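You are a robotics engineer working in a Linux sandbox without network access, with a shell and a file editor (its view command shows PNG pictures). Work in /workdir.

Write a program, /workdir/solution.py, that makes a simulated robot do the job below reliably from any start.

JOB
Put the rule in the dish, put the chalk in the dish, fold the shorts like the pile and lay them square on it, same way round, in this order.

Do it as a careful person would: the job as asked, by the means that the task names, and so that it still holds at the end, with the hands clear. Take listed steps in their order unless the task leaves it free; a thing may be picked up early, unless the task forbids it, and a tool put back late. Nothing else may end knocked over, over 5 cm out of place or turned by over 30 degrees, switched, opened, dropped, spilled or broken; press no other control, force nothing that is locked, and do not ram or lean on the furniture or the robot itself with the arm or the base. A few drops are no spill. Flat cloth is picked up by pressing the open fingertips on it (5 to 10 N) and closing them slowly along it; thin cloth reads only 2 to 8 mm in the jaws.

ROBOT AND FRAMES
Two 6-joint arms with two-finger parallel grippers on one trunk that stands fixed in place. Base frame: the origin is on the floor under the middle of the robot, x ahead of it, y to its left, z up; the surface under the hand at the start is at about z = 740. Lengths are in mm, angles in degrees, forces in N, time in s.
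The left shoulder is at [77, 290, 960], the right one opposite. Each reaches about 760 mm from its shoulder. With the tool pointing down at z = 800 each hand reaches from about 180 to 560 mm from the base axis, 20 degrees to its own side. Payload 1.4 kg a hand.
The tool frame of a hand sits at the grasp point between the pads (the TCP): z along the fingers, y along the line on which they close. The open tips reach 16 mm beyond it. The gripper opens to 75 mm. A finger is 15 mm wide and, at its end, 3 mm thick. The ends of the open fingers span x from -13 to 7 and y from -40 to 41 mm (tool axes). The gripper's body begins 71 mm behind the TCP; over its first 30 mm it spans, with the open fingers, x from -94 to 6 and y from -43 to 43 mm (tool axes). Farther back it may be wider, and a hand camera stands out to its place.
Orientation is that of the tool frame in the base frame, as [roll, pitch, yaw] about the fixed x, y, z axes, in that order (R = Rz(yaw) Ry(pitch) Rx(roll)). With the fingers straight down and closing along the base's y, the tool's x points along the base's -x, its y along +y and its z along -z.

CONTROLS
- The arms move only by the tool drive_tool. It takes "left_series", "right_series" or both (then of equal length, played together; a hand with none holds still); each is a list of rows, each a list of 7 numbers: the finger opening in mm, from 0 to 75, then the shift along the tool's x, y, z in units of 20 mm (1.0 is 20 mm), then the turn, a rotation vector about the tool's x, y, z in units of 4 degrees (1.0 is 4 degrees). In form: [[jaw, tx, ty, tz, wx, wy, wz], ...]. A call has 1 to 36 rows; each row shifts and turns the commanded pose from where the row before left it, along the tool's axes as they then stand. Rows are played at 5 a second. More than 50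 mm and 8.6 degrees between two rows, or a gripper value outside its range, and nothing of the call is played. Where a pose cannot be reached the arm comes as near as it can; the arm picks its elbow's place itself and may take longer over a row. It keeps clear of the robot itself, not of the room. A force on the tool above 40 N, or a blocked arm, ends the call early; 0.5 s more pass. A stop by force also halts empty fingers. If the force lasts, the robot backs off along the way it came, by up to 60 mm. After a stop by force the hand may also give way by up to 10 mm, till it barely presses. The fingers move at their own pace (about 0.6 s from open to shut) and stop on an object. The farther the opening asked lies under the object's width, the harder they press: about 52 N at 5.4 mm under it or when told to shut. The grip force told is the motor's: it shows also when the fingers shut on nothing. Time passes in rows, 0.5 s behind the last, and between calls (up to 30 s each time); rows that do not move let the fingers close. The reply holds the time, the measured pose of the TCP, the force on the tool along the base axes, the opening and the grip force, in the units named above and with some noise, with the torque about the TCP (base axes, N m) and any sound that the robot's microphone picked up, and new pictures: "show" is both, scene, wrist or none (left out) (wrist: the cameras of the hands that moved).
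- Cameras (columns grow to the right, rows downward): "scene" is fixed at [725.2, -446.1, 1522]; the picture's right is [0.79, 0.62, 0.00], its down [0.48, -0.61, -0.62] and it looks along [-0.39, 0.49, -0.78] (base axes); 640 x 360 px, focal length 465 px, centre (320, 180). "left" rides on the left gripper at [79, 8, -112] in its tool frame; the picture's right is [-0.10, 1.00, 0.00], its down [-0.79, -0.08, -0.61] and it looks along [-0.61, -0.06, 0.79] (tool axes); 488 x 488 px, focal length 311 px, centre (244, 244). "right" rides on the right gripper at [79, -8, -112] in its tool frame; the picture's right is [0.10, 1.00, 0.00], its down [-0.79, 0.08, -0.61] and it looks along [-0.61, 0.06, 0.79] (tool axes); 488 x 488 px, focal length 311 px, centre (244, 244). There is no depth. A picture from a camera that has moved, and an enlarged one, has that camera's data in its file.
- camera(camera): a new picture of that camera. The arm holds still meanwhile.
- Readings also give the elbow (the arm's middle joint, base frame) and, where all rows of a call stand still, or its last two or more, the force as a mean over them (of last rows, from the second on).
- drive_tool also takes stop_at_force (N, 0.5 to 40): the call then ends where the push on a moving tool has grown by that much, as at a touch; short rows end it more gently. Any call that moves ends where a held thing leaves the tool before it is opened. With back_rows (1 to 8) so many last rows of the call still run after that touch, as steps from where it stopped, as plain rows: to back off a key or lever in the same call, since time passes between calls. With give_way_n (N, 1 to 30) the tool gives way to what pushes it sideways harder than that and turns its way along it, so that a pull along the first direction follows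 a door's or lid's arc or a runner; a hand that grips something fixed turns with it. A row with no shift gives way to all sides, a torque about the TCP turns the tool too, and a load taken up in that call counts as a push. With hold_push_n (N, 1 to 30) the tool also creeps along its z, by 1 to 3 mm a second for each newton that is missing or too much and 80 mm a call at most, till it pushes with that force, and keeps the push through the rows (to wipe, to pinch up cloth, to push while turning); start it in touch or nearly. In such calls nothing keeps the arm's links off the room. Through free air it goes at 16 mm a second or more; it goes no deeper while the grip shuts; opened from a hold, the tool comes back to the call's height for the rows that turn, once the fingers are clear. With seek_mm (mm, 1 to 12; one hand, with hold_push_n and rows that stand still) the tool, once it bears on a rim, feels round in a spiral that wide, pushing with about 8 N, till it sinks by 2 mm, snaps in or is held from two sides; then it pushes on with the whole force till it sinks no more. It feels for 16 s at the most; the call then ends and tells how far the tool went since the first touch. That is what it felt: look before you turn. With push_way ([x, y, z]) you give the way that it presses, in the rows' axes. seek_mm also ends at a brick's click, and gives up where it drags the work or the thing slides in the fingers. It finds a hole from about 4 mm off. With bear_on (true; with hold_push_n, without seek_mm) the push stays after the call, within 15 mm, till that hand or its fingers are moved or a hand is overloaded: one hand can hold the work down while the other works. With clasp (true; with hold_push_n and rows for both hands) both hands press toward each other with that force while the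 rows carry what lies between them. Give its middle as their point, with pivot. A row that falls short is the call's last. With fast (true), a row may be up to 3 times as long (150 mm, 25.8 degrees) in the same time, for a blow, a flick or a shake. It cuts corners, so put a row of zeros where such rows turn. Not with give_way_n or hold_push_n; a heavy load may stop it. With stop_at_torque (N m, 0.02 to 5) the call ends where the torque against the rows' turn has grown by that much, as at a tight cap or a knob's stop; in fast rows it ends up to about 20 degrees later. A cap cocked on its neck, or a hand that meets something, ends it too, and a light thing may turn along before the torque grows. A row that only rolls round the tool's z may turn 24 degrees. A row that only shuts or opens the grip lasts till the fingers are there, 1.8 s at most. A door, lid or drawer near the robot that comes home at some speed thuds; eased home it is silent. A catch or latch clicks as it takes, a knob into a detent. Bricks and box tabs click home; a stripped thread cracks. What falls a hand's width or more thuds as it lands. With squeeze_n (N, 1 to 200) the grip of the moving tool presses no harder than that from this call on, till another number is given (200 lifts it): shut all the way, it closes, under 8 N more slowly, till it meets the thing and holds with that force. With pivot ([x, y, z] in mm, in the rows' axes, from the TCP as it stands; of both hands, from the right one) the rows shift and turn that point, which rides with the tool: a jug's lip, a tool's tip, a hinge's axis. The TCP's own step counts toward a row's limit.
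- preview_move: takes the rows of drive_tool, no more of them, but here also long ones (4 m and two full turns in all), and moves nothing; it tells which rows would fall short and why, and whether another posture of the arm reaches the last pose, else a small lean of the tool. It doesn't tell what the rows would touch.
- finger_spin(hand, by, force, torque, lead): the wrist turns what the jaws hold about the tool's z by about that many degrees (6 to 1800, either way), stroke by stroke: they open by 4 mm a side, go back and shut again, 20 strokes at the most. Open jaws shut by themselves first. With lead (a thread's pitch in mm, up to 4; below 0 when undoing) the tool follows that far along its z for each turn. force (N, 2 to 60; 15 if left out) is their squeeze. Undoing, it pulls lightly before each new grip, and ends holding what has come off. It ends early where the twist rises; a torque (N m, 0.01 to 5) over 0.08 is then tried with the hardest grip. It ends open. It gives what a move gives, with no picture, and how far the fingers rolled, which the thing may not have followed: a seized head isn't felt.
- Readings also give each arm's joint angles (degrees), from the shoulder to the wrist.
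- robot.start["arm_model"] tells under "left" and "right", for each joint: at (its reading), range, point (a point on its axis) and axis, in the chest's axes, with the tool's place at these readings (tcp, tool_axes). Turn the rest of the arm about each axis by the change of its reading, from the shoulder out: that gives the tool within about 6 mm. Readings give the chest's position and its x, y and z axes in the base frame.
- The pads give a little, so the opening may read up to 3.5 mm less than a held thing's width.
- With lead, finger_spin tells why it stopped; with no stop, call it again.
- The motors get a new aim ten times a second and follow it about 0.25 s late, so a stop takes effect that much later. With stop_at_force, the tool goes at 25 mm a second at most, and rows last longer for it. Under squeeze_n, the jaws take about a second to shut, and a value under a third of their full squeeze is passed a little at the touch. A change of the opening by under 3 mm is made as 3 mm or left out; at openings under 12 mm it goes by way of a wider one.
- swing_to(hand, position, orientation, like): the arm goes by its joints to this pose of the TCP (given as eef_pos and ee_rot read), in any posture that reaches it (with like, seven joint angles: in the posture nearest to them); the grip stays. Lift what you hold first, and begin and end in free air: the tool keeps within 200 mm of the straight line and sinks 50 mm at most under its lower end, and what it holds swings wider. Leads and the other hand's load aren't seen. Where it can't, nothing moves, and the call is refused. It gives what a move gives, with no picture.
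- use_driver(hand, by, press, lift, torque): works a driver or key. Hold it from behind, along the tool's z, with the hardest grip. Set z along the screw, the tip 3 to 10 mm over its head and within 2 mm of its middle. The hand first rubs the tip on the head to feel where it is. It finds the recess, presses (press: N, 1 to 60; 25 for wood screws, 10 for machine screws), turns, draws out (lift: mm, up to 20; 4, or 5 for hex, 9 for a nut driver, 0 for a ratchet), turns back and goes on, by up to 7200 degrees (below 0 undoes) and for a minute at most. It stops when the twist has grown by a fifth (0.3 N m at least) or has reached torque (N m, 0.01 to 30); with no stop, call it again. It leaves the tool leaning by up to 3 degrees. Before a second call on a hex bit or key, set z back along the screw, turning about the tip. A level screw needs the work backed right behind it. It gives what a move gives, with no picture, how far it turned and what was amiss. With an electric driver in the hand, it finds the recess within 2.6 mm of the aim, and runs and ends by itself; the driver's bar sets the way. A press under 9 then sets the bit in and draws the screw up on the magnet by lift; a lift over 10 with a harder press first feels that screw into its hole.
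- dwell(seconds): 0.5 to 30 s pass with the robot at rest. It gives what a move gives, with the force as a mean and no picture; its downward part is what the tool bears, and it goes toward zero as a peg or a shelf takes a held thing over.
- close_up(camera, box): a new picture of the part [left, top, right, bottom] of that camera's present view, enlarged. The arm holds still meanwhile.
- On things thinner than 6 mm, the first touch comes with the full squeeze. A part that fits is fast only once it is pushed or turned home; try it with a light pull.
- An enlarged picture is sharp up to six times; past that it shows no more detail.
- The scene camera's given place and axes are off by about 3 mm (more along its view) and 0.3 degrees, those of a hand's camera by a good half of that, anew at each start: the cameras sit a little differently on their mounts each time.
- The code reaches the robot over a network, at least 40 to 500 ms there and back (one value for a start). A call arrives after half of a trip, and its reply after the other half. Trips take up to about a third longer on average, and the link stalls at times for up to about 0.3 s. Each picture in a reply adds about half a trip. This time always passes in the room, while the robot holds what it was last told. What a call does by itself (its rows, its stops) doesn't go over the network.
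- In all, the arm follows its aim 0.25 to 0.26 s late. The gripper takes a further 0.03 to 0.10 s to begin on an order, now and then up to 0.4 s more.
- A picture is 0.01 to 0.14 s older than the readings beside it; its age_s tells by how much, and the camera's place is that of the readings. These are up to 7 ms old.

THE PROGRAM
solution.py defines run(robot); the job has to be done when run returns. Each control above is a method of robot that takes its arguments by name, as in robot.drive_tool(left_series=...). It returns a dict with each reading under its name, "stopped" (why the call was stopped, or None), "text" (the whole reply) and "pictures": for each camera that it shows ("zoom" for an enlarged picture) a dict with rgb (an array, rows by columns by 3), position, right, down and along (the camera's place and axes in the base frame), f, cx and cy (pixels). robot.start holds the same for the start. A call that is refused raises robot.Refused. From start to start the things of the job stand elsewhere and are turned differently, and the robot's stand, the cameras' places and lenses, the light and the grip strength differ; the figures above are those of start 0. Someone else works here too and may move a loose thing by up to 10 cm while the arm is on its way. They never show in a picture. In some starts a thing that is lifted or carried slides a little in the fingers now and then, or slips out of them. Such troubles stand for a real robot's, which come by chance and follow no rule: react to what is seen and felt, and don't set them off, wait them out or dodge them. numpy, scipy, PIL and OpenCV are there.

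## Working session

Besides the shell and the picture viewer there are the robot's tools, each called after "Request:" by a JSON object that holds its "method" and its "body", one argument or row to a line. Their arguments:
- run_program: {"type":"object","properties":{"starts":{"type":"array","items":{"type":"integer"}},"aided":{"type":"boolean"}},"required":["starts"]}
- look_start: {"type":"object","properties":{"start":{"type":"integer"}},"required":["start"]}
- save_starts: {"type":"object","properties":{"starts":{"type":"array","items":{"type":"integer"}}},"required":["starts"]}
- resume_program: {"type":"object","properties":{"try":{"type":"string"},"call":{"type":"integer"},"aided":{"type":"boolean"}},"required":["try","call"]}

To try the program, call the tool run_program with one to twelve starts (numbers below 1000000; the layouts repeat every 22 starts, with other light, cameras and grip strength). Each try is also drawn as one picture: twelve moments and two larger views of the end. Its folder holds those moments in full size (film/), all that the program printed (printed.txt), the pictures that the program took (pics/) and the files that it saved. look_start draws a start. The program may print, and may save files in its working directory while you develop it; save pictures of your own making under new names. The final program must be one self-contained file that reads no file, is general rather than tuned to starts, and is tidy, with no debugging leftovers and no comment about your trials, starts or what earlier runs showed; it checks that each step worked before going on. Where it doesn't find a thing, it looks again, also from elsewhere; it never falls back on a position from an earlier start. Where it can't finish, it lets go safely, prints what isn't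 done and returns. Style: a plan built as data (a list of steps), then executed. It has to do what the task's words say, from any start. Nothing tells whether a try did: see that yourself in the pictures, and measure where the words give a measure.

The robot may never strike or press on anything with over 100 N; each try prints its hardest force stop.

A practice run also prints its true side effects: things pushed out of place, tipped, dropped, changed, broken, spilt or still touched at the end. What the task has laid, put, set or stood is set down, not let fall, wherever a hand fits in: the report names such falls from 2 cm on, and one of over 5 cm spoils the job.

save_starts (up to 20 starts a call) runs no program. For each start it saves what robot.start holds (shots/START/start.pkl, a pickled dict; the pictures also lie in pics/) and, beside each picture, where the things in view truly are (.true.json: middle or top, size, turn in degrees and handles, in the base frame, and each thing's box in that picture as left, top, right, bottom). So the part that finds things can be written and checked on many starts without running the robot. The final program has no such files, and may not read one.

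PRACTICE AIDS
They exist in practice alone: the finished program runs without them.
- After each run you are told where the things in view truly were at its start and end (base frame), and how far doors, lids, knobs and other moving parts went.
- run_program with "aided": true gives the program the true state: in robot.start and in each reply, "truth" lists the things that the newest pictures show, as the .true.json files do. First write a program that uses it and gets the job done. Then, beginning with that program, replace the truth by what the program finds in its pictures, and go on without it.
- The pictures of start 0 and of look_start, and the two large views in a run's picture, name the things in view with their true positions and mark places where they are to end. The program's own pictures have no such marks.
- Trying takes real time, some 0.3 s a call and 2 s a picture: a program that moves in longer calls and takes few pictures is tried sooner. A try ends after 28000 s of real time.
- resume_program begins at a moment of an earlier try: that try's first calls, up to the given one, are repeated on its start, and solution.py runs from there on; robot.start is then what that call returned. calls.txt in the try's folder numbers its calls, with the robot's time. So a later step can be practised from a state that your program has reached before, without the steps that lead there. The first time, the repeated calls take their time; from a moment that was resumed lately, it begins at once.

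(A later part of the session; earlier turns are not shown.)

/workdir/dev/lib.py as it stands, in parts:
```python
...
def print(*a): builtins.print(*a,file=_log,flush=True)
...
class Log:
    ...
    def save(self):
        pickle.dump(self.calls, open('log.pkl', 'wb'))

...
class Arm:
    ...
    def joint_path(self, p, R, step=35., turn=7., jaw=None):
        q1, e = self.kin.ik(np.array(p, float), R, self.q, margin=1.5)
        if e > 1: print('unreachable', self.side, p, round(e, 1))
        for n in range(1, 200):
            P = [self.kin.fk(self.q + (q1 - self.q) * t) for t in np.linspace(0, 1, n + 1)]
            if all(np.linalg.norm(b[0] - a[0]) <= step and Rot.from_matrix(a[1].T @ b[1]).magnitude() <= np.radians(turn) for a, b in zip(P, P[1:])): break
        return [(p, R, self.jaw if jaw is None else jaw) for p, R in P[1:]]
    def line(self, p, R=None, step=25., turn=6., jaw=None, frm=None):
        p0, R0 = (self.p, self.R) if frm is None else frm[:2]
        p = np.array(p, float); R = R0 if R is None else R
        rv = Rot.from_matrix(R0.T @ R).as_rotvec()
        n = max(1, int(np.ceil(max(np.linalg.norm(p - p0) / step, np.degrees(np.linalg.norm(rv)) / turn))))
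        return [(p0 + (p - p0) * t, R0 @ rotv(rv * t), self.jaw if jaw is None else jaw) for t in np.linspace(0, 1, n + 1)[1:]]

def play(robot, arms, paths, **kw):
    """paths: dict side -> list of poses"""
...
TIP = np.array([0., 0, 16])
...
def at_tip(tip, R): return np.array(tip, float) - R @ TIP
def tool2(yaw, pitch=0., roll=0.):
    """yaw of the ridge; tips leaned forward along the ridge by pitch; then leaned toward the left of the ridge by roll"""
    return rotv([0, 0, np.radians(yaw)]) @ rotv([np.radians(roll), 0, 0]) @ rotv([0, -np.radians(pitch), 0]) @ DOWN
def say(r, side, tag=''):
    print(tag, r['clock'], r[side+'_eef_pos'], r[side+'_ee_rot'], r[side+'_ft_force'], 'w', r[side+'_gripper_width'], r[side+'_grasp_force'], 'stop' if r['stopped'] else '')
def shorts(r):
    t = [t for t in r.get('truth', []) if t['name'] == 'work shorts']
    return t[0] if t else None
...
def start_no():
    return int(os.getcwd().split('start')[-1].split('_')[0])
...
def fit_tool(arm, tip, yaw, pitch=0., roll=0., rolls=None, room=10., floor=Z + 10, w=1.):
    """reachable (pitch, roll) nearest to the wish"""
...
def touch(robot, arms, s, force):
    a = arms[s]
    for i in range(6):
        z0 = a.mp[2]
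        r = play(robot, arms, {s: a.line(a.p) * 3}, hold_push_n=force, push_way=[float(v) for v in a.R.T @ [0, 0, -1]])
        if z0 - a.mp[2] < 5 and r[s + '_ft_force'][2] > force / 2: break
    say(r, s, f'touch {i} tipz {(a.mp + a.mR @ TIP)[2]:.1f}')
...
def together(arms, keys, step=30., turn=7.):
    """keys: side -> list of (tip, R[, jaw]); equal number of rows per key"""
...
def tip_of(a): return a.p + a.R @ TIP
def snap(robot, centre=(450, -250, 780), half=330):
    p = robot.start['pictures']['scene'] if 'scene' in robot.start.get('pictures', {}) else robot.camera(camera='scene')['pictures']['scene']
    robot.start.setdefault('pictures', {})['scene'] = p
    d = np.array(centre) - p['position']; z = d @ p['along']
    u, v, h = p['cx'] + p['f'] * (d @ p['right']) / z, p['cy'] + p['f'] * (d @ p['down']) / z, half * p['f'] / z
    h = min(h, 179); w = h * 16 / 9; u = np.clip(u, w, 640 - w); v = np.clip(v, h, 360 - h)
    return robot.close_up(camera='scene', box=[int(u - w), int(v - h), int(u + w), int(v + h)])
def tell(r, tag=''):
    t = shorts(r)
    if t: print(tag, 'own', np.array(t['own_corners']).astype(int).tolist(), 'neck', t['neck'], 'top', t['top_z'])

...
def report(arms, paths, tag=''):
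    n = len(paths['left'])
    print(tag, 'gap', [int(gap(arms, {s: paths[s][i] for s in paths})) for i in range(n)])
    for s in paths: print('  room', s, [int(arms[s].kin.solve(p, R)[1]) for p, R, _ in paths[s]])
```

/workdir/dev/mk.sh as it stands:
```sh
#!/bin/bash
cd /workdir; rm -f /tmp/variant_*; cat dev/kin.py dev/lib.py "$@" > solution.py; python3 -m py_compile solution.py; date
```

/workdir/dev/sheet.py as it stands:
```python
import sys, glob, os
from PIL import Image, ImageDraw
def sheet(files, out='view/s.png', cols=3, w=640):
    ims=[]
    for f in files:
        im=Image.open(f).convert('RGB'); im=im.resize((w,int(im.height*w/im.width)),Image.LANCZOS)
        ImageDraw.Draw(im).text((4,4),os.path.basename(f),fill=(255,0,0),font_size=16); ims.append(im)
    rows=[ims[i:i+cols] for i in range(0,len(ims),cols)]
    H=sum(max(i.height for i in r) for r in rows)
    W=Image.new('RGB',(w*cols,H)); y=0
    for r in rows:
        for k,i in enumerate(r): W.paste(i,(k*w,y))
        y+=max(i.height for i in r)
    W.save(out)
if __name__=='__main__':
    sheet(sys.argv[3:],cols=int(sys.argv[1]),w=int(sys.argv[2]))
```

View /workdir/view/s2.png

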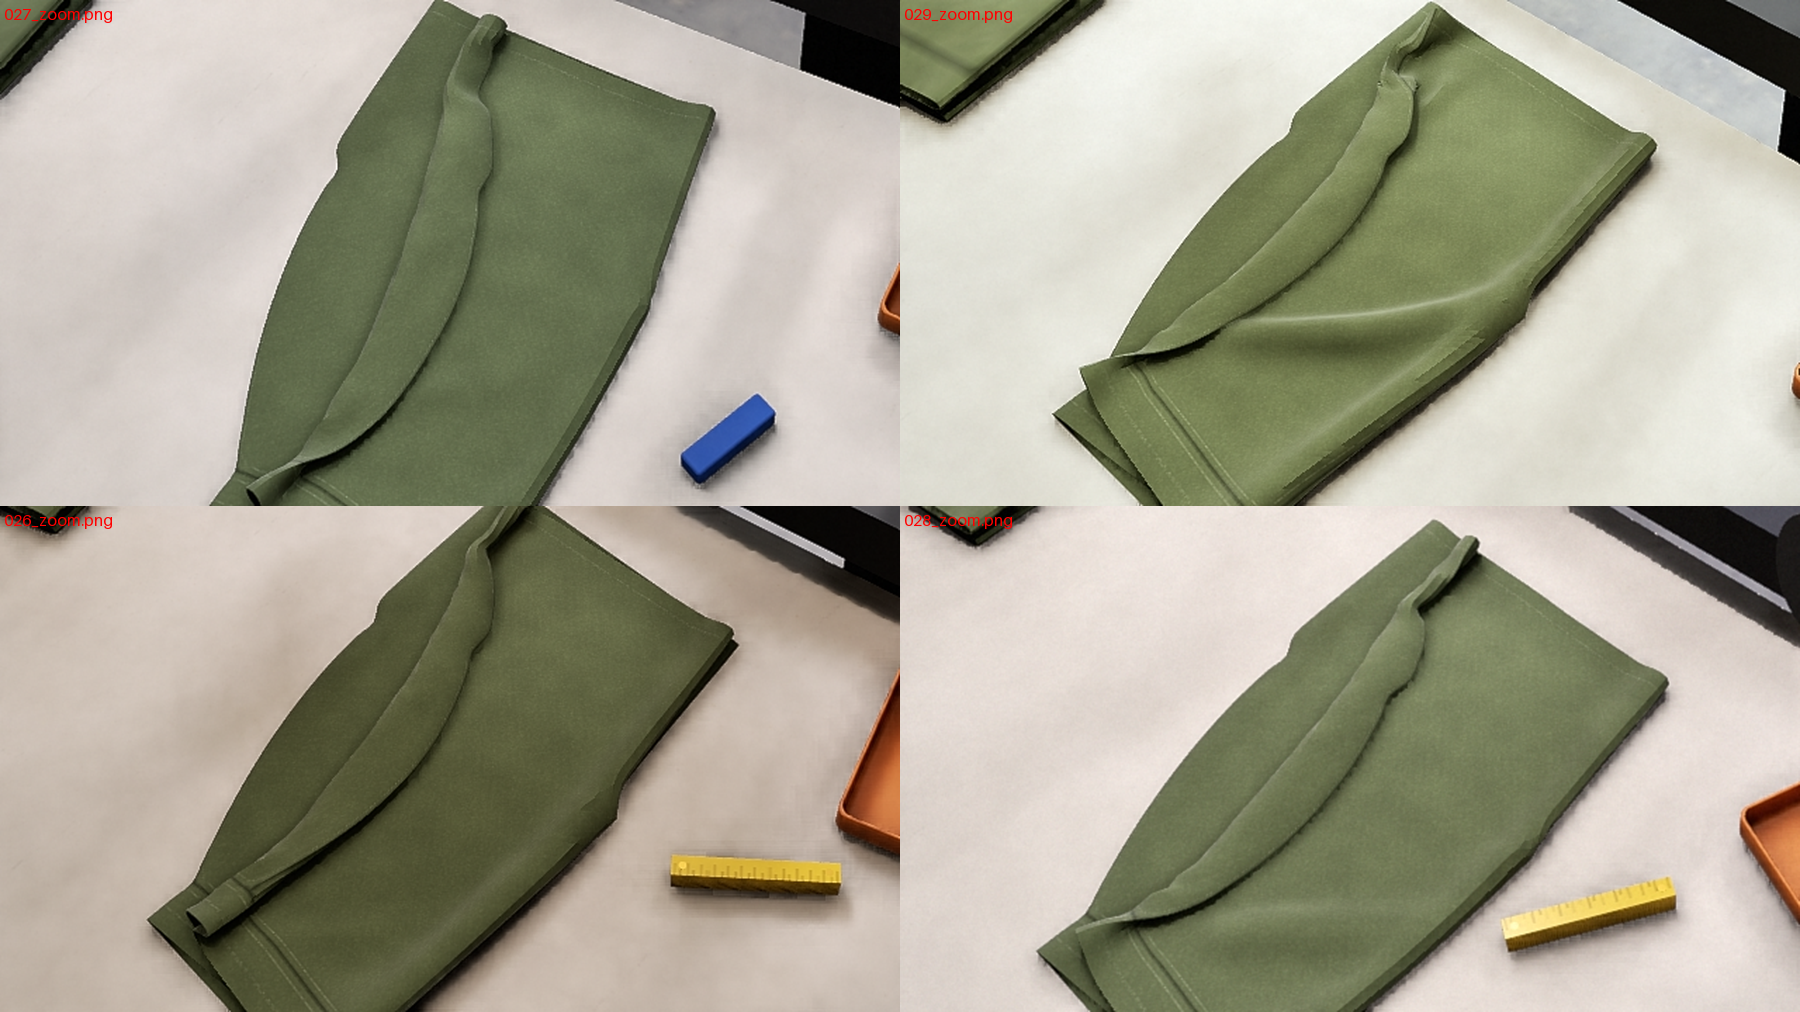

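View /workdir/view/s.png

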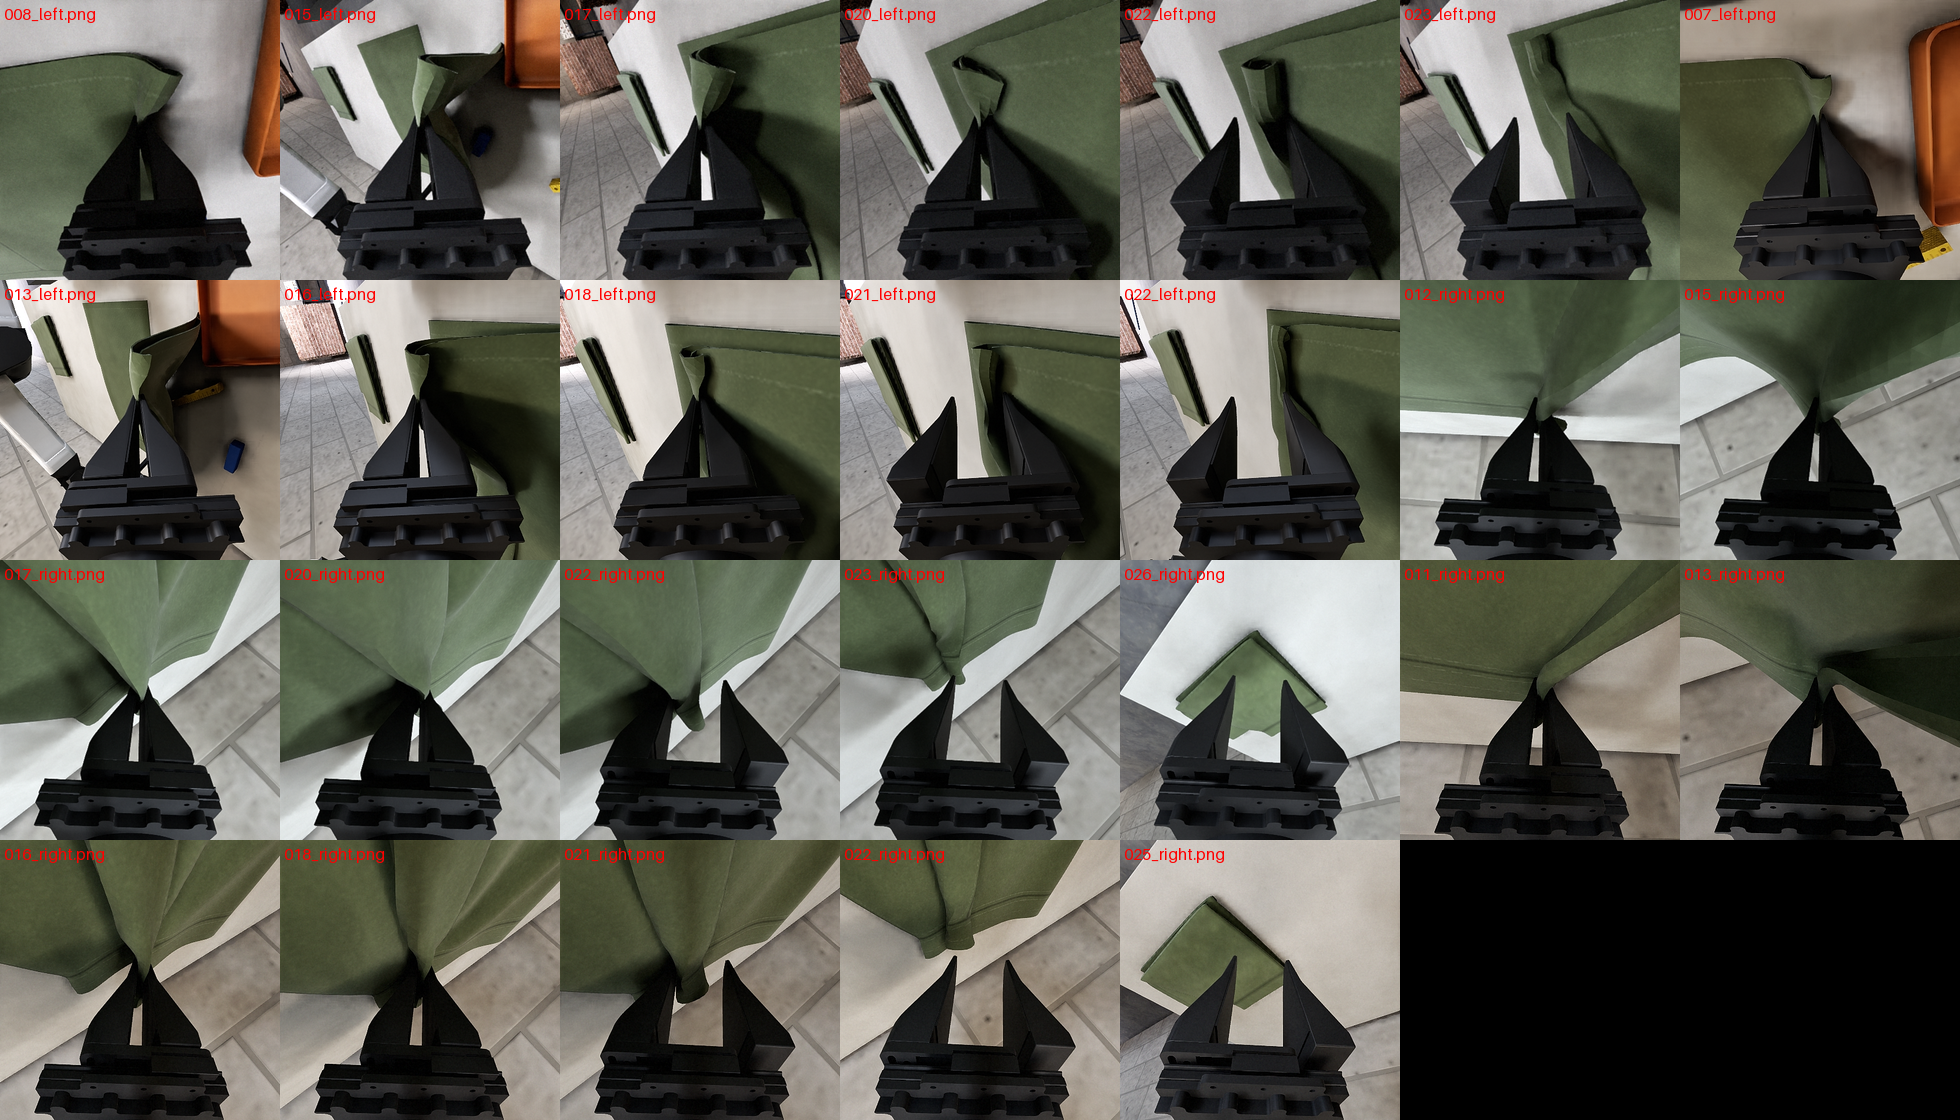

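```bash
cd /workdir; cat >> dev/lib.py <<'E'
import cv2
edge = lambda u: np.interp(u, [-195, -125, -25, 0, 50, 112, 183, 240, 285], [317, 312, 300, 286, 279, 262, 233, 198, 196])
def axes(ang): return np.array([np.cos(ang), np.sin(ang)]), np.array([-np.sin(ang), np.cos(ang)])
def project(p, P):
    d = np.asarray(P, float) - p['position']; z = d @ np.asarray(p['along'])
    return np.stack([p['cx'] + p['f'] * (d @ np.asarray(p['right'])) / z, p['cy'] + p['f'] * (d @ np.asarray(p['down'])) / z], -1)
def greenness(rgb):
    c = cv2.GaussianBlur(rgb.astype('f4'), (0, 0), 1.)
    return (c[..., 1] - (c[..., 0] + 2 * c[..., 2]) / 3) / (c.mean(-1) + 10)
def edge_offset(pic, xy, out, z):
    along = np.array([out[1], -out[0]]); t = np.arange(-8, 9, 2.); v = np.arange(-30, 30.1, .5)
    P = xy + t[:, None, None] * along + v[None, :, None] * out
    uv = project(pic, np.concatenate([P, np.full(P.shape[:2] + (1,), z)], -1)).astype('f4')
    g = cv2.remap(greenness(pic['rgb']), uv[..., 0] - .5, uv[..., 1] - .5, cv2.INTER_LINEAR) > .13
    return np.median(v[0] + g.sum(1) * .5)
def true_tip(a): return a.mp + a.mR @ TIP
def edge_pinch(robot, arms, s, xy, R, out, depth, opening=60., force=7.):
    """xy: point of the edge"""
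    a = arms[s]; want = depth - opening / 2
    play(robot, arms, {s: a.joint_path(at_tip([*xy, Z + 70], R), R, jaw=75.)})
    r = play(robot, arms, {s: a.line(at_tip([*xy, Z + 22], R), R)}, show='wrist')
    for i in range(3):
        tip = true_tip(a); off = edge_offset(r['pictures'][s], tip[:2], out, Z + 4); print(s, 'edge', off, tip.round(1))
        if abs(off) < 25: break
        r = play(robot, arms, {s: a.line(a.p + np.r_[out * off, 0])}, show='wrist')
    play(robot, arms, {s: a.line(a.p + np.r_[out * (off - want), 0], jaw=opening) * 1 + [(a.p + np.r_[out * (off - want), 0], a.R, opening)]})
    touch(robot, arms, s, force)
    tip = true_tip(a); pic = robot.camera(camera=s)['pictures'][s]; off = edge_offset(pic, tip[:2], out, tip[2] + 3); print(s, 'edge at touch', off, 'depth', off + opening / 2)
    d = np.r_[-out * opening / 2, 0]
    r = play(robot, arms, {s: [(a.p + d * t, a.R, opening * (1 - t)) for t in np.linspace(0, 1, 5)[1:]] + [(a.p + d, a.R, 0.)] * 2}, hold_push_n=force, push_way=[float(v) for v in a.R.T @ [0, 0, -1]], show='wrist'); say(r, s, 'shut')
    return tip[:2] - out * opening / 2, off + opening / 2
E
cat > dev/e7.py <<'E'
def S1(robot, arms, depth=25., uL=-135, uR=215, target=(450, -35), rollR=40, bulge=.08, sweep=0):
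    L, R = arms['left'], arms['right']
    o = np.array(shorts(robot.start)['centre'][:2]) - [468, -260]
    U, V = axes(np.radians(-5)); C = np.array([425, -257]) + o
    u = {'left': uL, 'right': uR}
    s_ = {}
    play(robot, arms, {'left': L.joint_path([330, 250, 950], tool2(0)), 'right': R.joint_path([400, -200, 950], tool2(0, 15))})
    for s in u:
        xy = C + U * u[s] + V * edge(u[s])
        Rt, p, r = fit_tool(arms[s], [*(xy + V * 10), Z + 30], -5, (0 if xy[0] > 300 else -12), 0, rolls=[0.]); print(s, xy, p, r)
        at, d = edge_pinch(robot, arms, s, xy, Rt, V, depth)
        u[s] = (at - C) @ U; s_[s] = edge(u[s]) - d
    print(u, s_); snap(robot)
    v0 = {s: (tip_of(arms[s])[:2] - C) @ V for s in u}
    C2 = np.array(target, float)
    def keys(pts):
        out = {s: [] for s in u}
        for pt, rl, rr in pts:
            for s, roll, pitch in (('left', rl, -5), ('right', rr, 35)):
                tip = np.r_[pt[s][0] + U * u[s] + V * pt[s][1], Z + pt[s][2]]
                out[s].append((tip, fit_tool(arms[s], tip, -5, pitch, roll)[0]))
        return out
    d = s_['left'] - s_['right']
    def pts(Cc, v, z, ang):
        a = np.radians(ang)
        return {'left': (Cc, v, z), 'right': (Cc, v - d * np.cos(a), max(8, z - d * np.sin(a)))}
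    k = s_['left'] / 253
    path = together(arms, keys([(pts(C, v0['left'], 90, 20), -10, 0), (pts((C + C2) / 2, 215 * k, 180 * k, 45), -35, 0), (pts(C2, 160 * k, 240 * k, 62), -50, 10)])); report(arms, path, 'slide')
    r = play(robot, arms, path, show='wrist'); tell(r, 'slid'); snap(robot)
    t = shorts(r); hem, waist = np.array(t['own_corners'][1][:2]), np.array(t['own_corners'][2][:2])
    ang = np.arctan2(*(waist - hem)[::-1]) - np.arctan2(121, 480); print('angle', np.degrees(ang))
    U, V = axes(ang); C3 = (hem + U * 195 + V * 317 + waist - U * 285 + V * 196) / 2; print('C3', C3, 'wanted', C2)
    def tri(t):
        out = {}
        for s in u:
            r_ = s_[s] - 8; k = 1 + bulge * 4 * t * (1 - t)
            out[s] = (C3, -r_ * t * k, 16 + r_ * (1 - t) * k)
        return out
    path = together(arms, keys([(tri(0), -70, 20), (tri(.25), -70, 25), (tri(.5), -65, 30), (tri(.75), -60, rollR)])); report(arms, path, 'over')
    r = play(robot, arms, path, show='wrist'); tell(r, 'mid'); snap(robot)
    path = together(arms, keys([(tri(1), -50, rollR)]), step=15); report(arms, path, 'down')
    r = play(robot, arms, path, show='wrist'); tell(r, 'down'); snap(robot); say(r, 'left'); say(r, 'right')
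    r = play(robot, arms, {s: arms[s].line(arms[s].p + [0, 0, 6], jaw=20.) * 4 for s in u}, show='wrist')
    if sweep: r = play(robot, arms, {s: arms[s].line(arms[s].p - np.r_[V * sweep, 0], step=10) for s in u}, show='wrist')
    r = play(robot, arms, {s: arms[s].line(arms[s].p - arms[s].R[:, 2] * 30 + [0, 0, 50]) for s in u}, show='wrist')
    r = play(robot, arms, {'left': L.joint_path([330, 200, 980], tool2(0, 10))})
    r = play(robot, arms, {'right': R.joint_path([250, -600, 980], tool2(-45, 10))}, show='both'); tell(r, 'end'); snap(robot, (480, -200, 750), 230)

def body(robot, arms):
    S1(robot, arms, **{15: dict(depth=18), 46: dict(depth=27), 3: dict(depth=27, sweep=35), 33: dict(depth=18, sweep=25, uL=-150, uR=235)}[start_no()])
E
dev/mk.sh dev/e7.py
```

```text
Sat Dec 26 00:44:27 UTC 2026
```

Request:
{"method": "run_program", "body": {
  "starts": [15,46,3,33],
  "aided": true
}}

```text
start 15: the program ran to its end; ended at 48 s after 29 calls; force stops 0; side effects: none; picture: runs/015_start15/film.png
truly, at the start (base frame, mm): rule middle [545.0, 255.0, 751.0], turned 124.0 degrees; crew dish top [301.0, 183.0, 744.0], turned -90.0 degrees; chalk middle [520.0, 63.0, 751.0], turned -24.0 degrees; work shorts middle [468.0, -260.0, 743.0], its own corners (two of the hem, then the upper outer ends) [[259.0, 77.0, 746.0], [203.0, -555.0, 746.0], [691.0, -479.0, 747.0], [725.0, -87.0, 751.0]], the middle of its top edge [709.0, -281.0, 742.0], 100% lying open; dish middle [301.0, 183.0, 754.0], turned -90.0 degrees
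truly, at the end (base frame, mm): rule middle [545.0, 255.0, 751.0], turned 124.0 degrees; crew dish top [301.0, 183.0, 744.0], turned -90.0 degrees; chalk middle [520.0, 64.0, 751.0], turned -23.0 degrees; work shorts middle [358.0, -181.0, 747.0], its own corners (two of the hem, then the upper outer ends) [[164.0, -362.0, 748.0], [154.0, -381.0, 704.0], [616.0, -283.0, 744.0], [439.0, 33.0, 748.0]], the middle of its top edge [587.0, -86.0, 742.0], 57% lying open; dish middle [301.0, 183.0, 754.0], turned -90.0 degrees; folded shorts middle [430.0, -796.0, 764.0], turned -89.0 degrees; folded shorts middle [410.0, -799.0, 748.0], turned -91.0 degrees

start 46: the program ran to its end; ended at 52 s after 29 calls; force stops 0; side effects: none; picture: runs/015_start46/film.png
truly, at the start (base frame, mm): rule middle [495.0, 193.0, 751.0], turned -60.0 degrees; crew dish top [293.0, 205.0, 744.0], turned -95.0 degrees; chalk middle [626.0, 181.0, 751.0], turned 99.0 degrees; work shorts middle [468.0, -260.0, 743.0], its own corners (two of the hem, then the upper outer ends) [[259.0, 77.0, 746.0], [203.0, -555.0, 746.0], [691.0, -479.0, 747.0], [725.0, -87.0, 751.0]], the middle of its top edge [709.0, -281.0, 742.0], 100% lying open; dish middle [293.0, 205.0, 754.0], turned -95.0 degrees
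truly, at the end (base frame, mm): rule middle [495.0, 193.0, 751.0], turned -60.0 degrees; crew dish top [293.0, 205.0, 744.0], turned -95.0 degrees; chalk middle [626.0, 181.0, 751.0], turned 99.0 degrees; work shorts middle [459.0, -160.0, 746.0], its own corners (two of the hem, then the upper outer ends) [[243.0, -274.0, 780.0], [210.0, -323.0, 743.0], [696.0, -245.0, 745.0], [672.0, -243.0, 761.0]], the middle of its top edge [711.0, -55.0, 755.0], 52% lying open; dish middle [293.0, 205.0, 754.0], turned -95.0 degrees; folded shorts middle [474.0, -753.0, 764.0], turned -83.0 degrees; folded shorts middle [456.0, -753.0, 748.0], turned -86.0 degrees

start 3: the program ran to its end; ended at 56 s after 30 calls; force stops 0; side effects: none; picture: runs/015_start3/film.png
truly, at the start (base frame, mm): rule middle [464.0, 37.0, 751.0], turned 145.0 degrees; crew dish top [281.0, 158.0, 744.0], turned -112.0 degrees; chalk middle [546.0, 201.0, 751.0], turned -170.0 degrees; work shorts middle [418.0, -310.0, 743.0], its own corners (two of the hem, then the upper outer ends) [[209.0, 27.0, 746.0], [153.0, -605.0, 746.0], [641.0, -529.0, 747.0], [675.0, -137.0, 751.0]], the middle of its top edge [659.0, -331.0, 742.0], 100% lying open; dish middle [281.0, 158.0, 754.0], turned -112.0 degrees
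truly, at the end (base frame, mm): rule middle [490.0, 115.0, 751.0], turned 177.0 degrees; crew dish top [281.0, 158.0, 744.0], turned -112.0 degrees; chalk middle [546.0, 201.0, 751.0], turned -170.0 degrees; work shorts middle [564.0, -175.0, 748.0], its own corners (two of the hem, then the upper outer ends) [[496.0, 82.0, 742.0], [333.0, -441.0, 742.0], [792.0, -257.0, 745.0], [769.0, -244.0, 759.0]], the middle of its top edge [756.0, -63.0, 747.0], 63% lying open; dish middle [281.0, 158.0, 754.0], turned -112.0 degrees; folded shorts middle [414.0, -811.0, 764.0], turned -84.0 degrees; folded shorts middle [395.0, -811.0, 748.0], turned -87.0 degrees

start 33: the program ran to its end; ended at 47 s after 29 calls; force stops 3, the hardest at 59 N; side effects: none; picture: runs/015_start33/film.png
truly, at the start (base frame, mm): rule middle [431.0, 55.0, 751.0], turned -59.0 degrees; crew dish top [268.0, 128.0, 744.0], turned -81.0 degrees; chalk middle [546.0, 156.0, 751.0], turned 177.0 degrees; work shorts middle [418.0, -310.0, 743.0], its own corners (two of the hem, then the upper outer ends) [[209.0, 27.0, 746.0], [153.0, -605.0, 746.0], [641.0, -528.0, 747.0], [675.0, -137.0, 751.0]], the middle of its top edge [659.0, -331.0, 742.0], 100% lying open; dish middle [268.0, 128.0, 754.0], turned -81.0 degrees
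truly, at the end (base frame, mm): rule middle [431.0, 55.0, 751.0], turned -59.0 degrees; crew dish top [260.0, 69.0, 744.0], turned -82.0 degrees; chalk middle [546.0, 156.0, 751.0], turned 177.0 degrees; work shorts middle [422.0, -303.0, 742.0], its own corners (two of the hem, then the upper outer ends) [[206.0, -1.0, 755.0], [163.0, -603.0, 744.0], [650.0, -516.0, 745.0], [672.0, -122.0, 750.0]], the middle of its top edge [662.0, -317.0, 742.0], 100% lying open; dish middle [260.0, 69.0, 754.0], turned -82.0 degrees; folded shorts middle [383.0, -818.0, 764.0], turned -83.0 degrees; folded shorts middle [365.0, -818.0, 748.0], turned -86.0 degrees
```

```bash
cd /workdir; for d in runs/015_*; do echo $d; grep -v "room\|gap" $d/my.txt | cut -c1-170; done; python3 dev/sheet.py 5 400 runs/015_*/pics/*zoom.png
```

```text
runs/015_start15
left [317.7685616   66.29033872] 0.0 0.0
left edge -3.0 [313.4  68.4 765.3]
touch 2 tipz 742.5 10.3 [316.4, 73.2, 758.5] [-179.3, -0.5, 175.4] [0.6, 0.7, 12.5] w 60.0 0.2 
left edge at touch -13.5 depth 16.5
shut 12.5 [312.1, 51.5, 759.3] [179.0, -0.9, 174.3] [-2.8, 4.8, 8.9] w 7.9 9.8 
right [657.77661426 -63.199472  ] 42.0 0.0
right edge 26.0 [652.  -65.2 763.6]
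right edge 4.5 [668.  -31.9 770.9]
  ! ['right hand out of reach, approached as far as the arm can: row 1 (row 1: the arm is stretched; short by 10.0 mm and 0.0 degrees)']
touch 1 tipz 752.3 21.9 [648.4, -30.7, 764.2] [-179.3, 42.2, 175.7] [-3.2, -0.3, 5.7] w 60.0 0.2 
right edge at touch -21.5 depth 8.5
shut 24.3 [653.3, -53.2, 762.4] [177.9, 44.3, 173.2] [-0.1, 2.6, 8.8] w 0.0 44.2 
{'left': np.float64(-137.1038165724808), 'right': np.float64(213.57486435713847)} {'left': np.float64(296.3645583266058), 'right': np.float64(205.72596048245885)}
slid own [[278, 188, 990], [152, -379, 704], [618, -300, 745], [643, 92, 748]] neck [633.0, -102.0, 742.0] top 1000.0
angle -4.526779415105548
C3 [360.38464663 -80.24851133] wanted [450. -35.]
mid own [[169, -303, 845], [153, -381, 704], [616, -283, 744], [447, 41, 748]] neck [589.0, -86.0, 742.0] top 845.0
  ! ["left hand out of reach, approached as far as the arm can: row 3 (row 3: the arm would meet the robot's body; short by 10.0 mm and 1.0 degrees)"]
down own [[168, -319, 830], [154, -381, 704], [616, -283, 744], [439, 32, 748]] neck [587.0, -86.0, 742.0] top 830.0
 35.6 [210.7, -309.9, 826.6] [-120.6, -4.3, 169.7] [0.3, 8.6, 7.3] w 1.6 52.4 
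 35.6 [542.1, -284.6, 791.6] [137.5, 23.1, 152.6] [-2.9, 0.2, 1.9] w 0.0 44.0 
end own [[164, -362, 748], [154, -381, 704], [616, -283, 744], [439, 33, 748]] neck [587.0, -86.0, 742.0] top 781.0
runs/015_start3
left [267.7685616   16.29033872] -12.0 0.0
left edge -12.5 [264.6  20.2 764.7]
touch 2 tipz 745.5 11.6 [267.4, 6.5, 761.1] [-179.8, -12.8, 174.8] [0.9, 1.0, 8.2] w 59.8 0.0 
left edge at touch -2.0 depth 28.0
shut 14.1 [262.7, -20.3, 760.4] [179.8, -13.4, 174.6] [-1.5, 4.9, 8.7] w 0.0 39.7 
right [ 607.77661426 -113.199472  ] 26.0 0.0
right edge 20.0 [ 601.4 -113.6  761.9]
touch 2 tipz 748.0 23.5 [602.3, -89.9, 762.4] [-179.4, 26.1, 175.6] [4.4, 3.8, 10.0] w 59.8 0.0 
right edge at touch -15.0 depth 15.0
shut 26.0 [601.9, -111.3, 763.0] [178.2, 26.6, 174.1] [3.1, 4.9, 8.9] w 5.8 6.9 
{'left': np.float64(-138.05880259048618), 'right': np.float64(214.55355248819285)} {'left': np.float64(284.9327716136062), 'right': np.float64(198.62501163005703)}
slid own [[306, 64, 742], [336, -444, 744], [789, -248, 745], [733, 70, 893]] neck [754.0, -53.0, 749.0] top 905.0
angle 9.248206587171113
C3 [ 476.86239335 -100.06616677] wanted [450. -35.]
mid own [[449, 99, 742], [336, -444, 744], [790, -249, 745], [762, -226, 774]] neck [753.0, -54.0, 744.0] top 801.0
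  no reach left [ 385. -396.  756.] 40.0 -64.0 -0.3
  ! ["left hand out of reach, approached as far as the arm can: row 7 (row 7: the arm would meet the robot's body; short by 8.0 mm and 3.0 degrees)"]
down own [[496, 78, 742], [336, -444, 742], [792, -256, 745], [770, -245, 756]] neck [755.0, -62.0, 747.0] top 788.0
 39.6 [380.2, -385.7, 777.2] [-107.5, 15.9, -150.2] [-0.8, 0.4, 1.9] w 0.0 39.7 
 39.6 [703.5, -265.1, 763.2] [135.1, 27.0, 149.3] [-10.8, 2.7, 3.0] w 1.8 51.1 
  ! ['left hand out of reach, approached as far as the arm can: row 1 (row 1: the arm is stretched; short by 8.0 mm and 0.0 degrees)']
end own [[496, 82, 742], [333, -441, 742], [792, -257, 745], [769, -244, 759]] neck [756.0, -63.0, 747.0] top 787.0
runs/015_start33
left [252.91902228  18.66502632] -12.0 0.0
left edge -9.5 [249.3  24.4 768.9]
touch 0 tipz 769.4 7.5 [250.5, 26.7, 785.0] [178.6, -13.4, 174.9] [4.0, -3.1, 7.9] w 60.1 0.1 
left edge at touch -10.5 depth 19.5
shut 9.5 [246.5, 1.4, 786.8] [178.2, -13.8, 174.6] [-2.3, 5.8, 7.9] w 0.0 37.8 
right [ 626.63017454 -127.17655683] 28.0 0.0
right edge 30.5 [ 621.6 -127.9  764.1]
right edge 30.5 [642.6 -91.2 774.4]
  ! ['right hand out of reach, approached as far as the arm can: row 1 (row 1: the arm is stretched; short by 5.0 mm and 0.0 degrees)', 'stops so far: 1, the hardest at 5
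right edge 30.5 [648.5 -87.9 784.4]
  ! ['right hand out of reach, approached as far as the arm can: row 2 (row 2: the arm is stretched; short by 13.0 mm and 0.0 degrees)', 'stops so far: 2, the hardest at 
  ! ['right hand out of reach, approached as far as the arm can: row 1 (row 1: the arm is stretched; short by 7.0 mm and 0.0 degrees)', 'stops so far: 3, the hardest at 5
touch 0 tipz 753.5 22.0 [631.0, -72.6, 767.1] [178.7, 32.1, 175.5] [3.3, 0.1, 9.9] w 59.9 0.1 
right edge at touch -30.0 depth 0.0
shut 24.0 [623.0, -104.7, 750.4] [179.2, 31.3, 175.0] [6.2, 3.4, -1.3] w 0.0 39.1 
{'left': np.float64(-156.8162829366985), 'right': np.float64(243.09323408078671)} {'left': np.float64(294.7725916383356), 'right': np.float64(197.86252292974282)}
slid own [[206, -1, 755], [163, -603, 744], [650, -516, 745], [672, -122, 750]] neck [662.0, -317.0, 742.0] top 769.0
angle -4.019789385248191
C3 [ 379.59161577 -300.47647046] wanted [450. -35.]
  no reach left [ 207. -517.  832.] 28.0 -80.0 -42.4
  ! ['left hand out of reach, approached as far as the arm can: row 23 (row 23: the arm would meet the other arm; short by 26.0 mm and 3.0 degrees)', 'stops so far: 3, th
mid own [[206, -1, 755], [163, -603, 744], [650, -516, 745], [672, -122, 750]] neck [662.0, -317.0, 742.0] top 769.0
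  no reach left [ 203. -576.  756.] 28.0 -74.0 -113.3
  ! ['left hand out of reach, approached as far as the arm can: row 1 (row 1: the arm would meet the other arm; short by 12.0 mm and 1.0 degrees)', 'stops so far: 3, the 
down own [[206, -1, 755], [163, -603, 744], [650, -516, 745], [672, -122, 750]] neck [662.0, -317.0, 742.0] top 769.0
 34.7 [218.5, -389.9, 953.8] [-108.1, 0.0, 176.0] [-1.6, 4.5, 1.2] w 0.0 37.8 
 34.7 [609.8, -416.7, 879.9] [146.4, 29.1, 156.8] [0.2, 1.0, 1.8] w 0.0 39.1 
  ! ['left hand out of reach, approached as far as the arm can: row 1 (row 1: the arm would meet the other arm; short by 6.0 mm and 0.0 degrees)', 'stops so far: 3, the h
  ! ['left hand out of reach, approached as far as the arm can: row 1 (row 1: the arm would meet the other arm; short by 7.0 mm and 0.0 degrees)', 'stops so far: 3, the h
end own [[206, -1, 755], [163, -603, 744], [650, -516, 745], [672, -122, 750]] neck [662.0, -317.0, 742.0] top 769.0
runs/015_start46
left [317.7685616   66.29033872] 0.0 0.0
left edge -5.0 [313.9  67.7 765.2]
touch 2 tipz 741.9 11.3 [316.3, 63.4, 757.9] [-179.6, -0.4, 174.6] [-1.7, 3.6, 12.0] w 60.0 0.0 
left edge at touch -2.0 depth 28.0
shut 13.7 [314.3, 37.8, 759.0] [179.4, -0.5, 174.2] [2.6, 1.0, 10.6] w 2.8 10.8 
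right [657.77661426 -63.199472  ] 42.0 0.0
right edge 30.0 [654.5 -63.3 762.7]
right edge -19.5 [664.8 -28.  767.1]
touch 1 tipz 750.2 23.6 [649.2, -48.2, 762.0] [179.9, 42.5, 174.5] [-2.4, -0.4, 5.6] w 60.0 0.5 
right edge at touch -13.0 depth 17.0
shut 26.1 [653.7, -69.2, 761.3] [177.2, 44.6, 173.0] [0.0, 3.6, 7.5] w 3.2 10.7 
{'left': np.float64(-136.32353818757326), 'right': np.float64(215.95799118545563)} {'left': np.float64(284.80882415625524), 'right': np.float64(195.7626369913869)}
slid own [[318, 194, 976], [210, -323, 745], [695, -245, 745], [729, 69, 882]] neck [713.0, -47.0, 742.0] top 1006.0
angle -5.012187224632316
C3 [430.08187313 -24.54927715] wanted [450. -35.]
mid own [[266, -196, 795], [210, -322, 744], [695, -243, 745], [676, -215, 783]] neck [712.0, -46.0, 746.0] top 829.0
down own [[261, -246, 752], [210, -323, 743], [696, -245, 744], [672, -246, 758]] neck [711.0, -58.0, 757.0] top 769.0
 38.2 [279.2, -283.8, 773.4] [-127.5, -3.0, 170.5] [-3.1, 6.7, 2.4] w 2.4 10.0 
 38.2 [609.7, -245.5, 762.4] [138.3, 22.8, 152.6] [-4.9, 1.5, 2.2] w 2.4 7.9 
end own [[243, -274, 780], [210, -323, 743], [696, -245, 745], [672, -243, 761]] neck [711.0, -55.0, 755.0] top 780.0
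```

View /workdir/view/s.png

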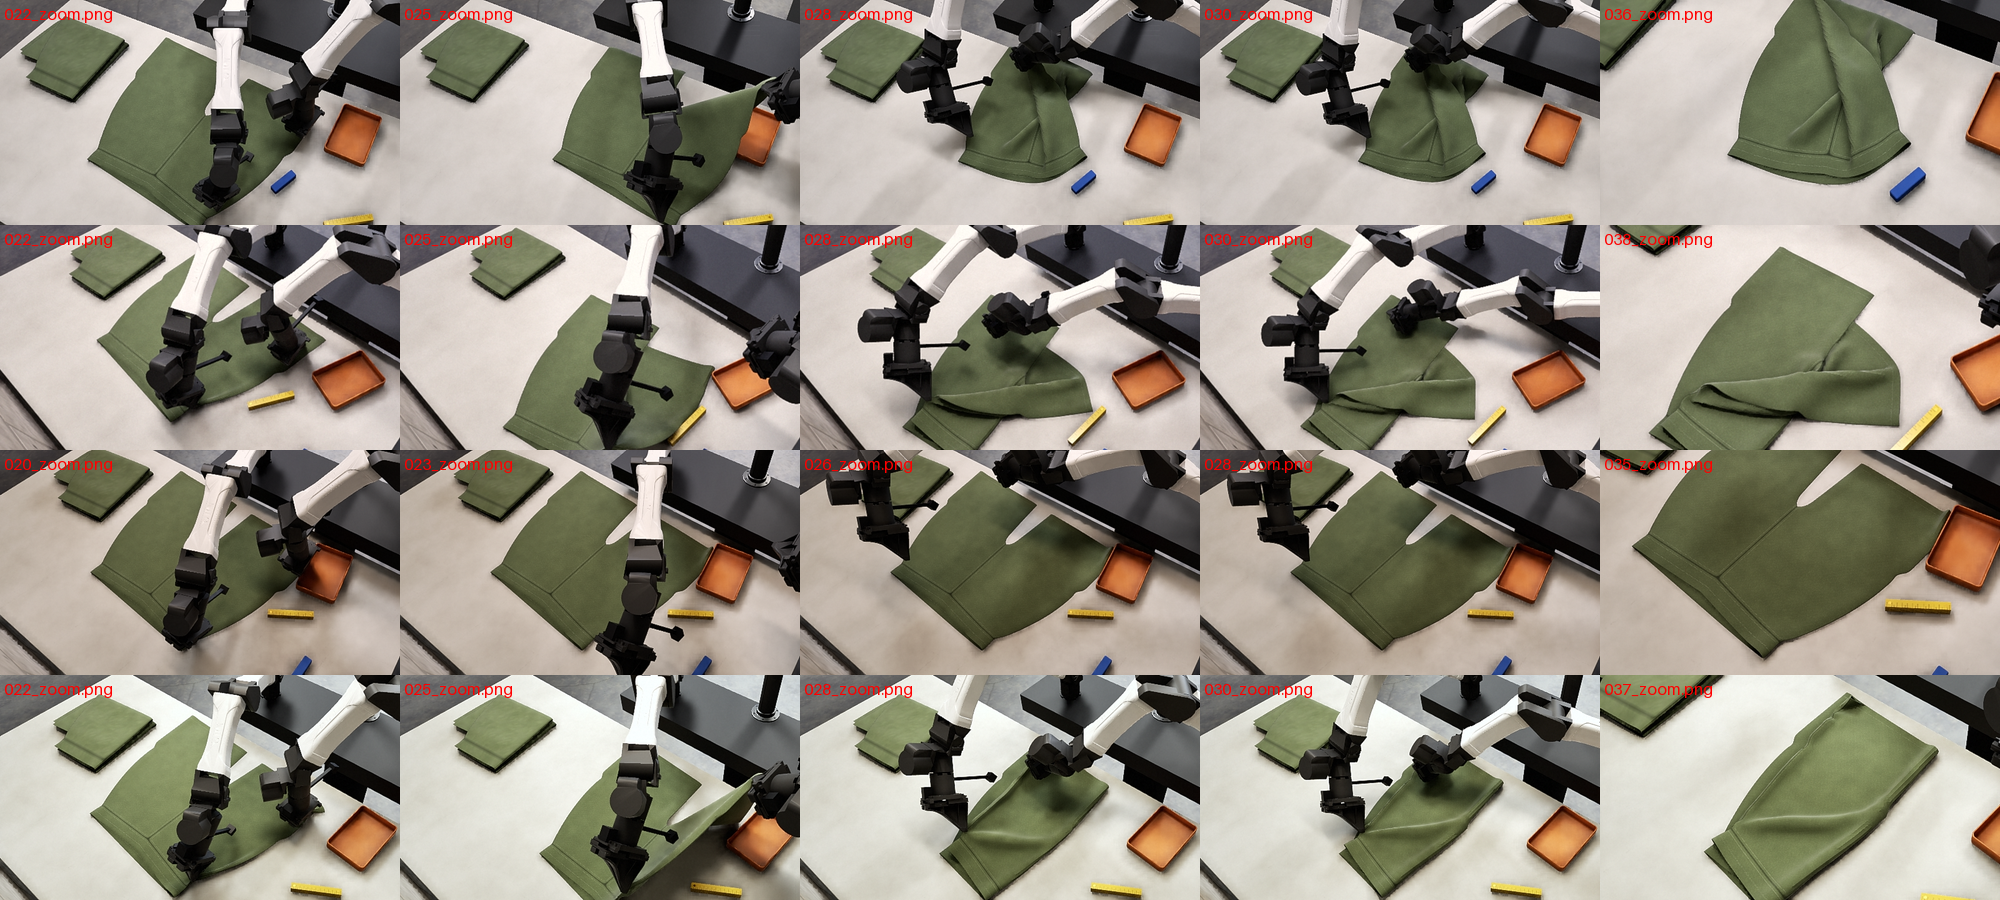

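```bash
cd /workdir; ls runs/015_start3/pics/*.png | head -14; python3 - <<'E'
import glob
from PIL import Image
import sys; sys.path.insert(0,'dev')
rows=[]
for s in (3,46,15):
    for side,n in (('left',3),('right',4)):
        f=[x for x in sorted(glob.glob(f'runs/015_start{s}/pics/*{side}.png')) if '000_' not in x][:n]
        rows+=f if len(f)==n else f
W=Image.new('RGB',(7*280,3*280))
for i,f in enumerate(rows):
    W.paste(Image.open(f).crop((124,60,364,300)).resize((280,280),Image.LANCZOS),((i%7)*280,(i//7)*280))
W.save('view/s.png')
E
python3 dev/sheet.py 1 1000 runs/015_start46/pics/037_zoom.png; cp view/s.png view/s2.png;python3 - <<'E'
import glob
from PIL import Image
rows=[]
for s in (3,46,15):
    for side,n in (('left',3),('right',4)):
        rows+=[x for x in sorted(glob.glob(f'/workdir/runs/015_start{s}/pics/*{side}.png')) if '000_' not in x][:n]
W=Image.new('RGB',(7*280,3*280+562))
for i,f in enumerate(rows):
    W.paste(Image.open(f).crop((124,60,364,300)).resize((280,280),Image.LANCZOS),((i%7)*280,(i//7)*280))
W.paste(Image.open('/workdir/view/s2.png'),(0,840))
W.save('/workdir/view/s.png')
E
```

```text
runs/015_start3/pics/000_left.png
runs/015_start3/pics/000_right.png
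runs/015_start3/pics/000_scene.png
runs/015_start3/pics/003_left.png
runs/015_start3/pics/010_left.png
runs/015_start3/pics/011_left.png
runs/015_start3/pics/014_right.png
runs/015_start3/pics/020_right.png
runs/015_start3/pics/021_right.png
runs/015_start3/pics/022_zoom.png
runs/015_start3/pics/023_left.png
runs/015_start3/pics/023_right.png
runs/015_start3/pics/025_zoom.png
runs/015_start3/pics/026_left.png
```

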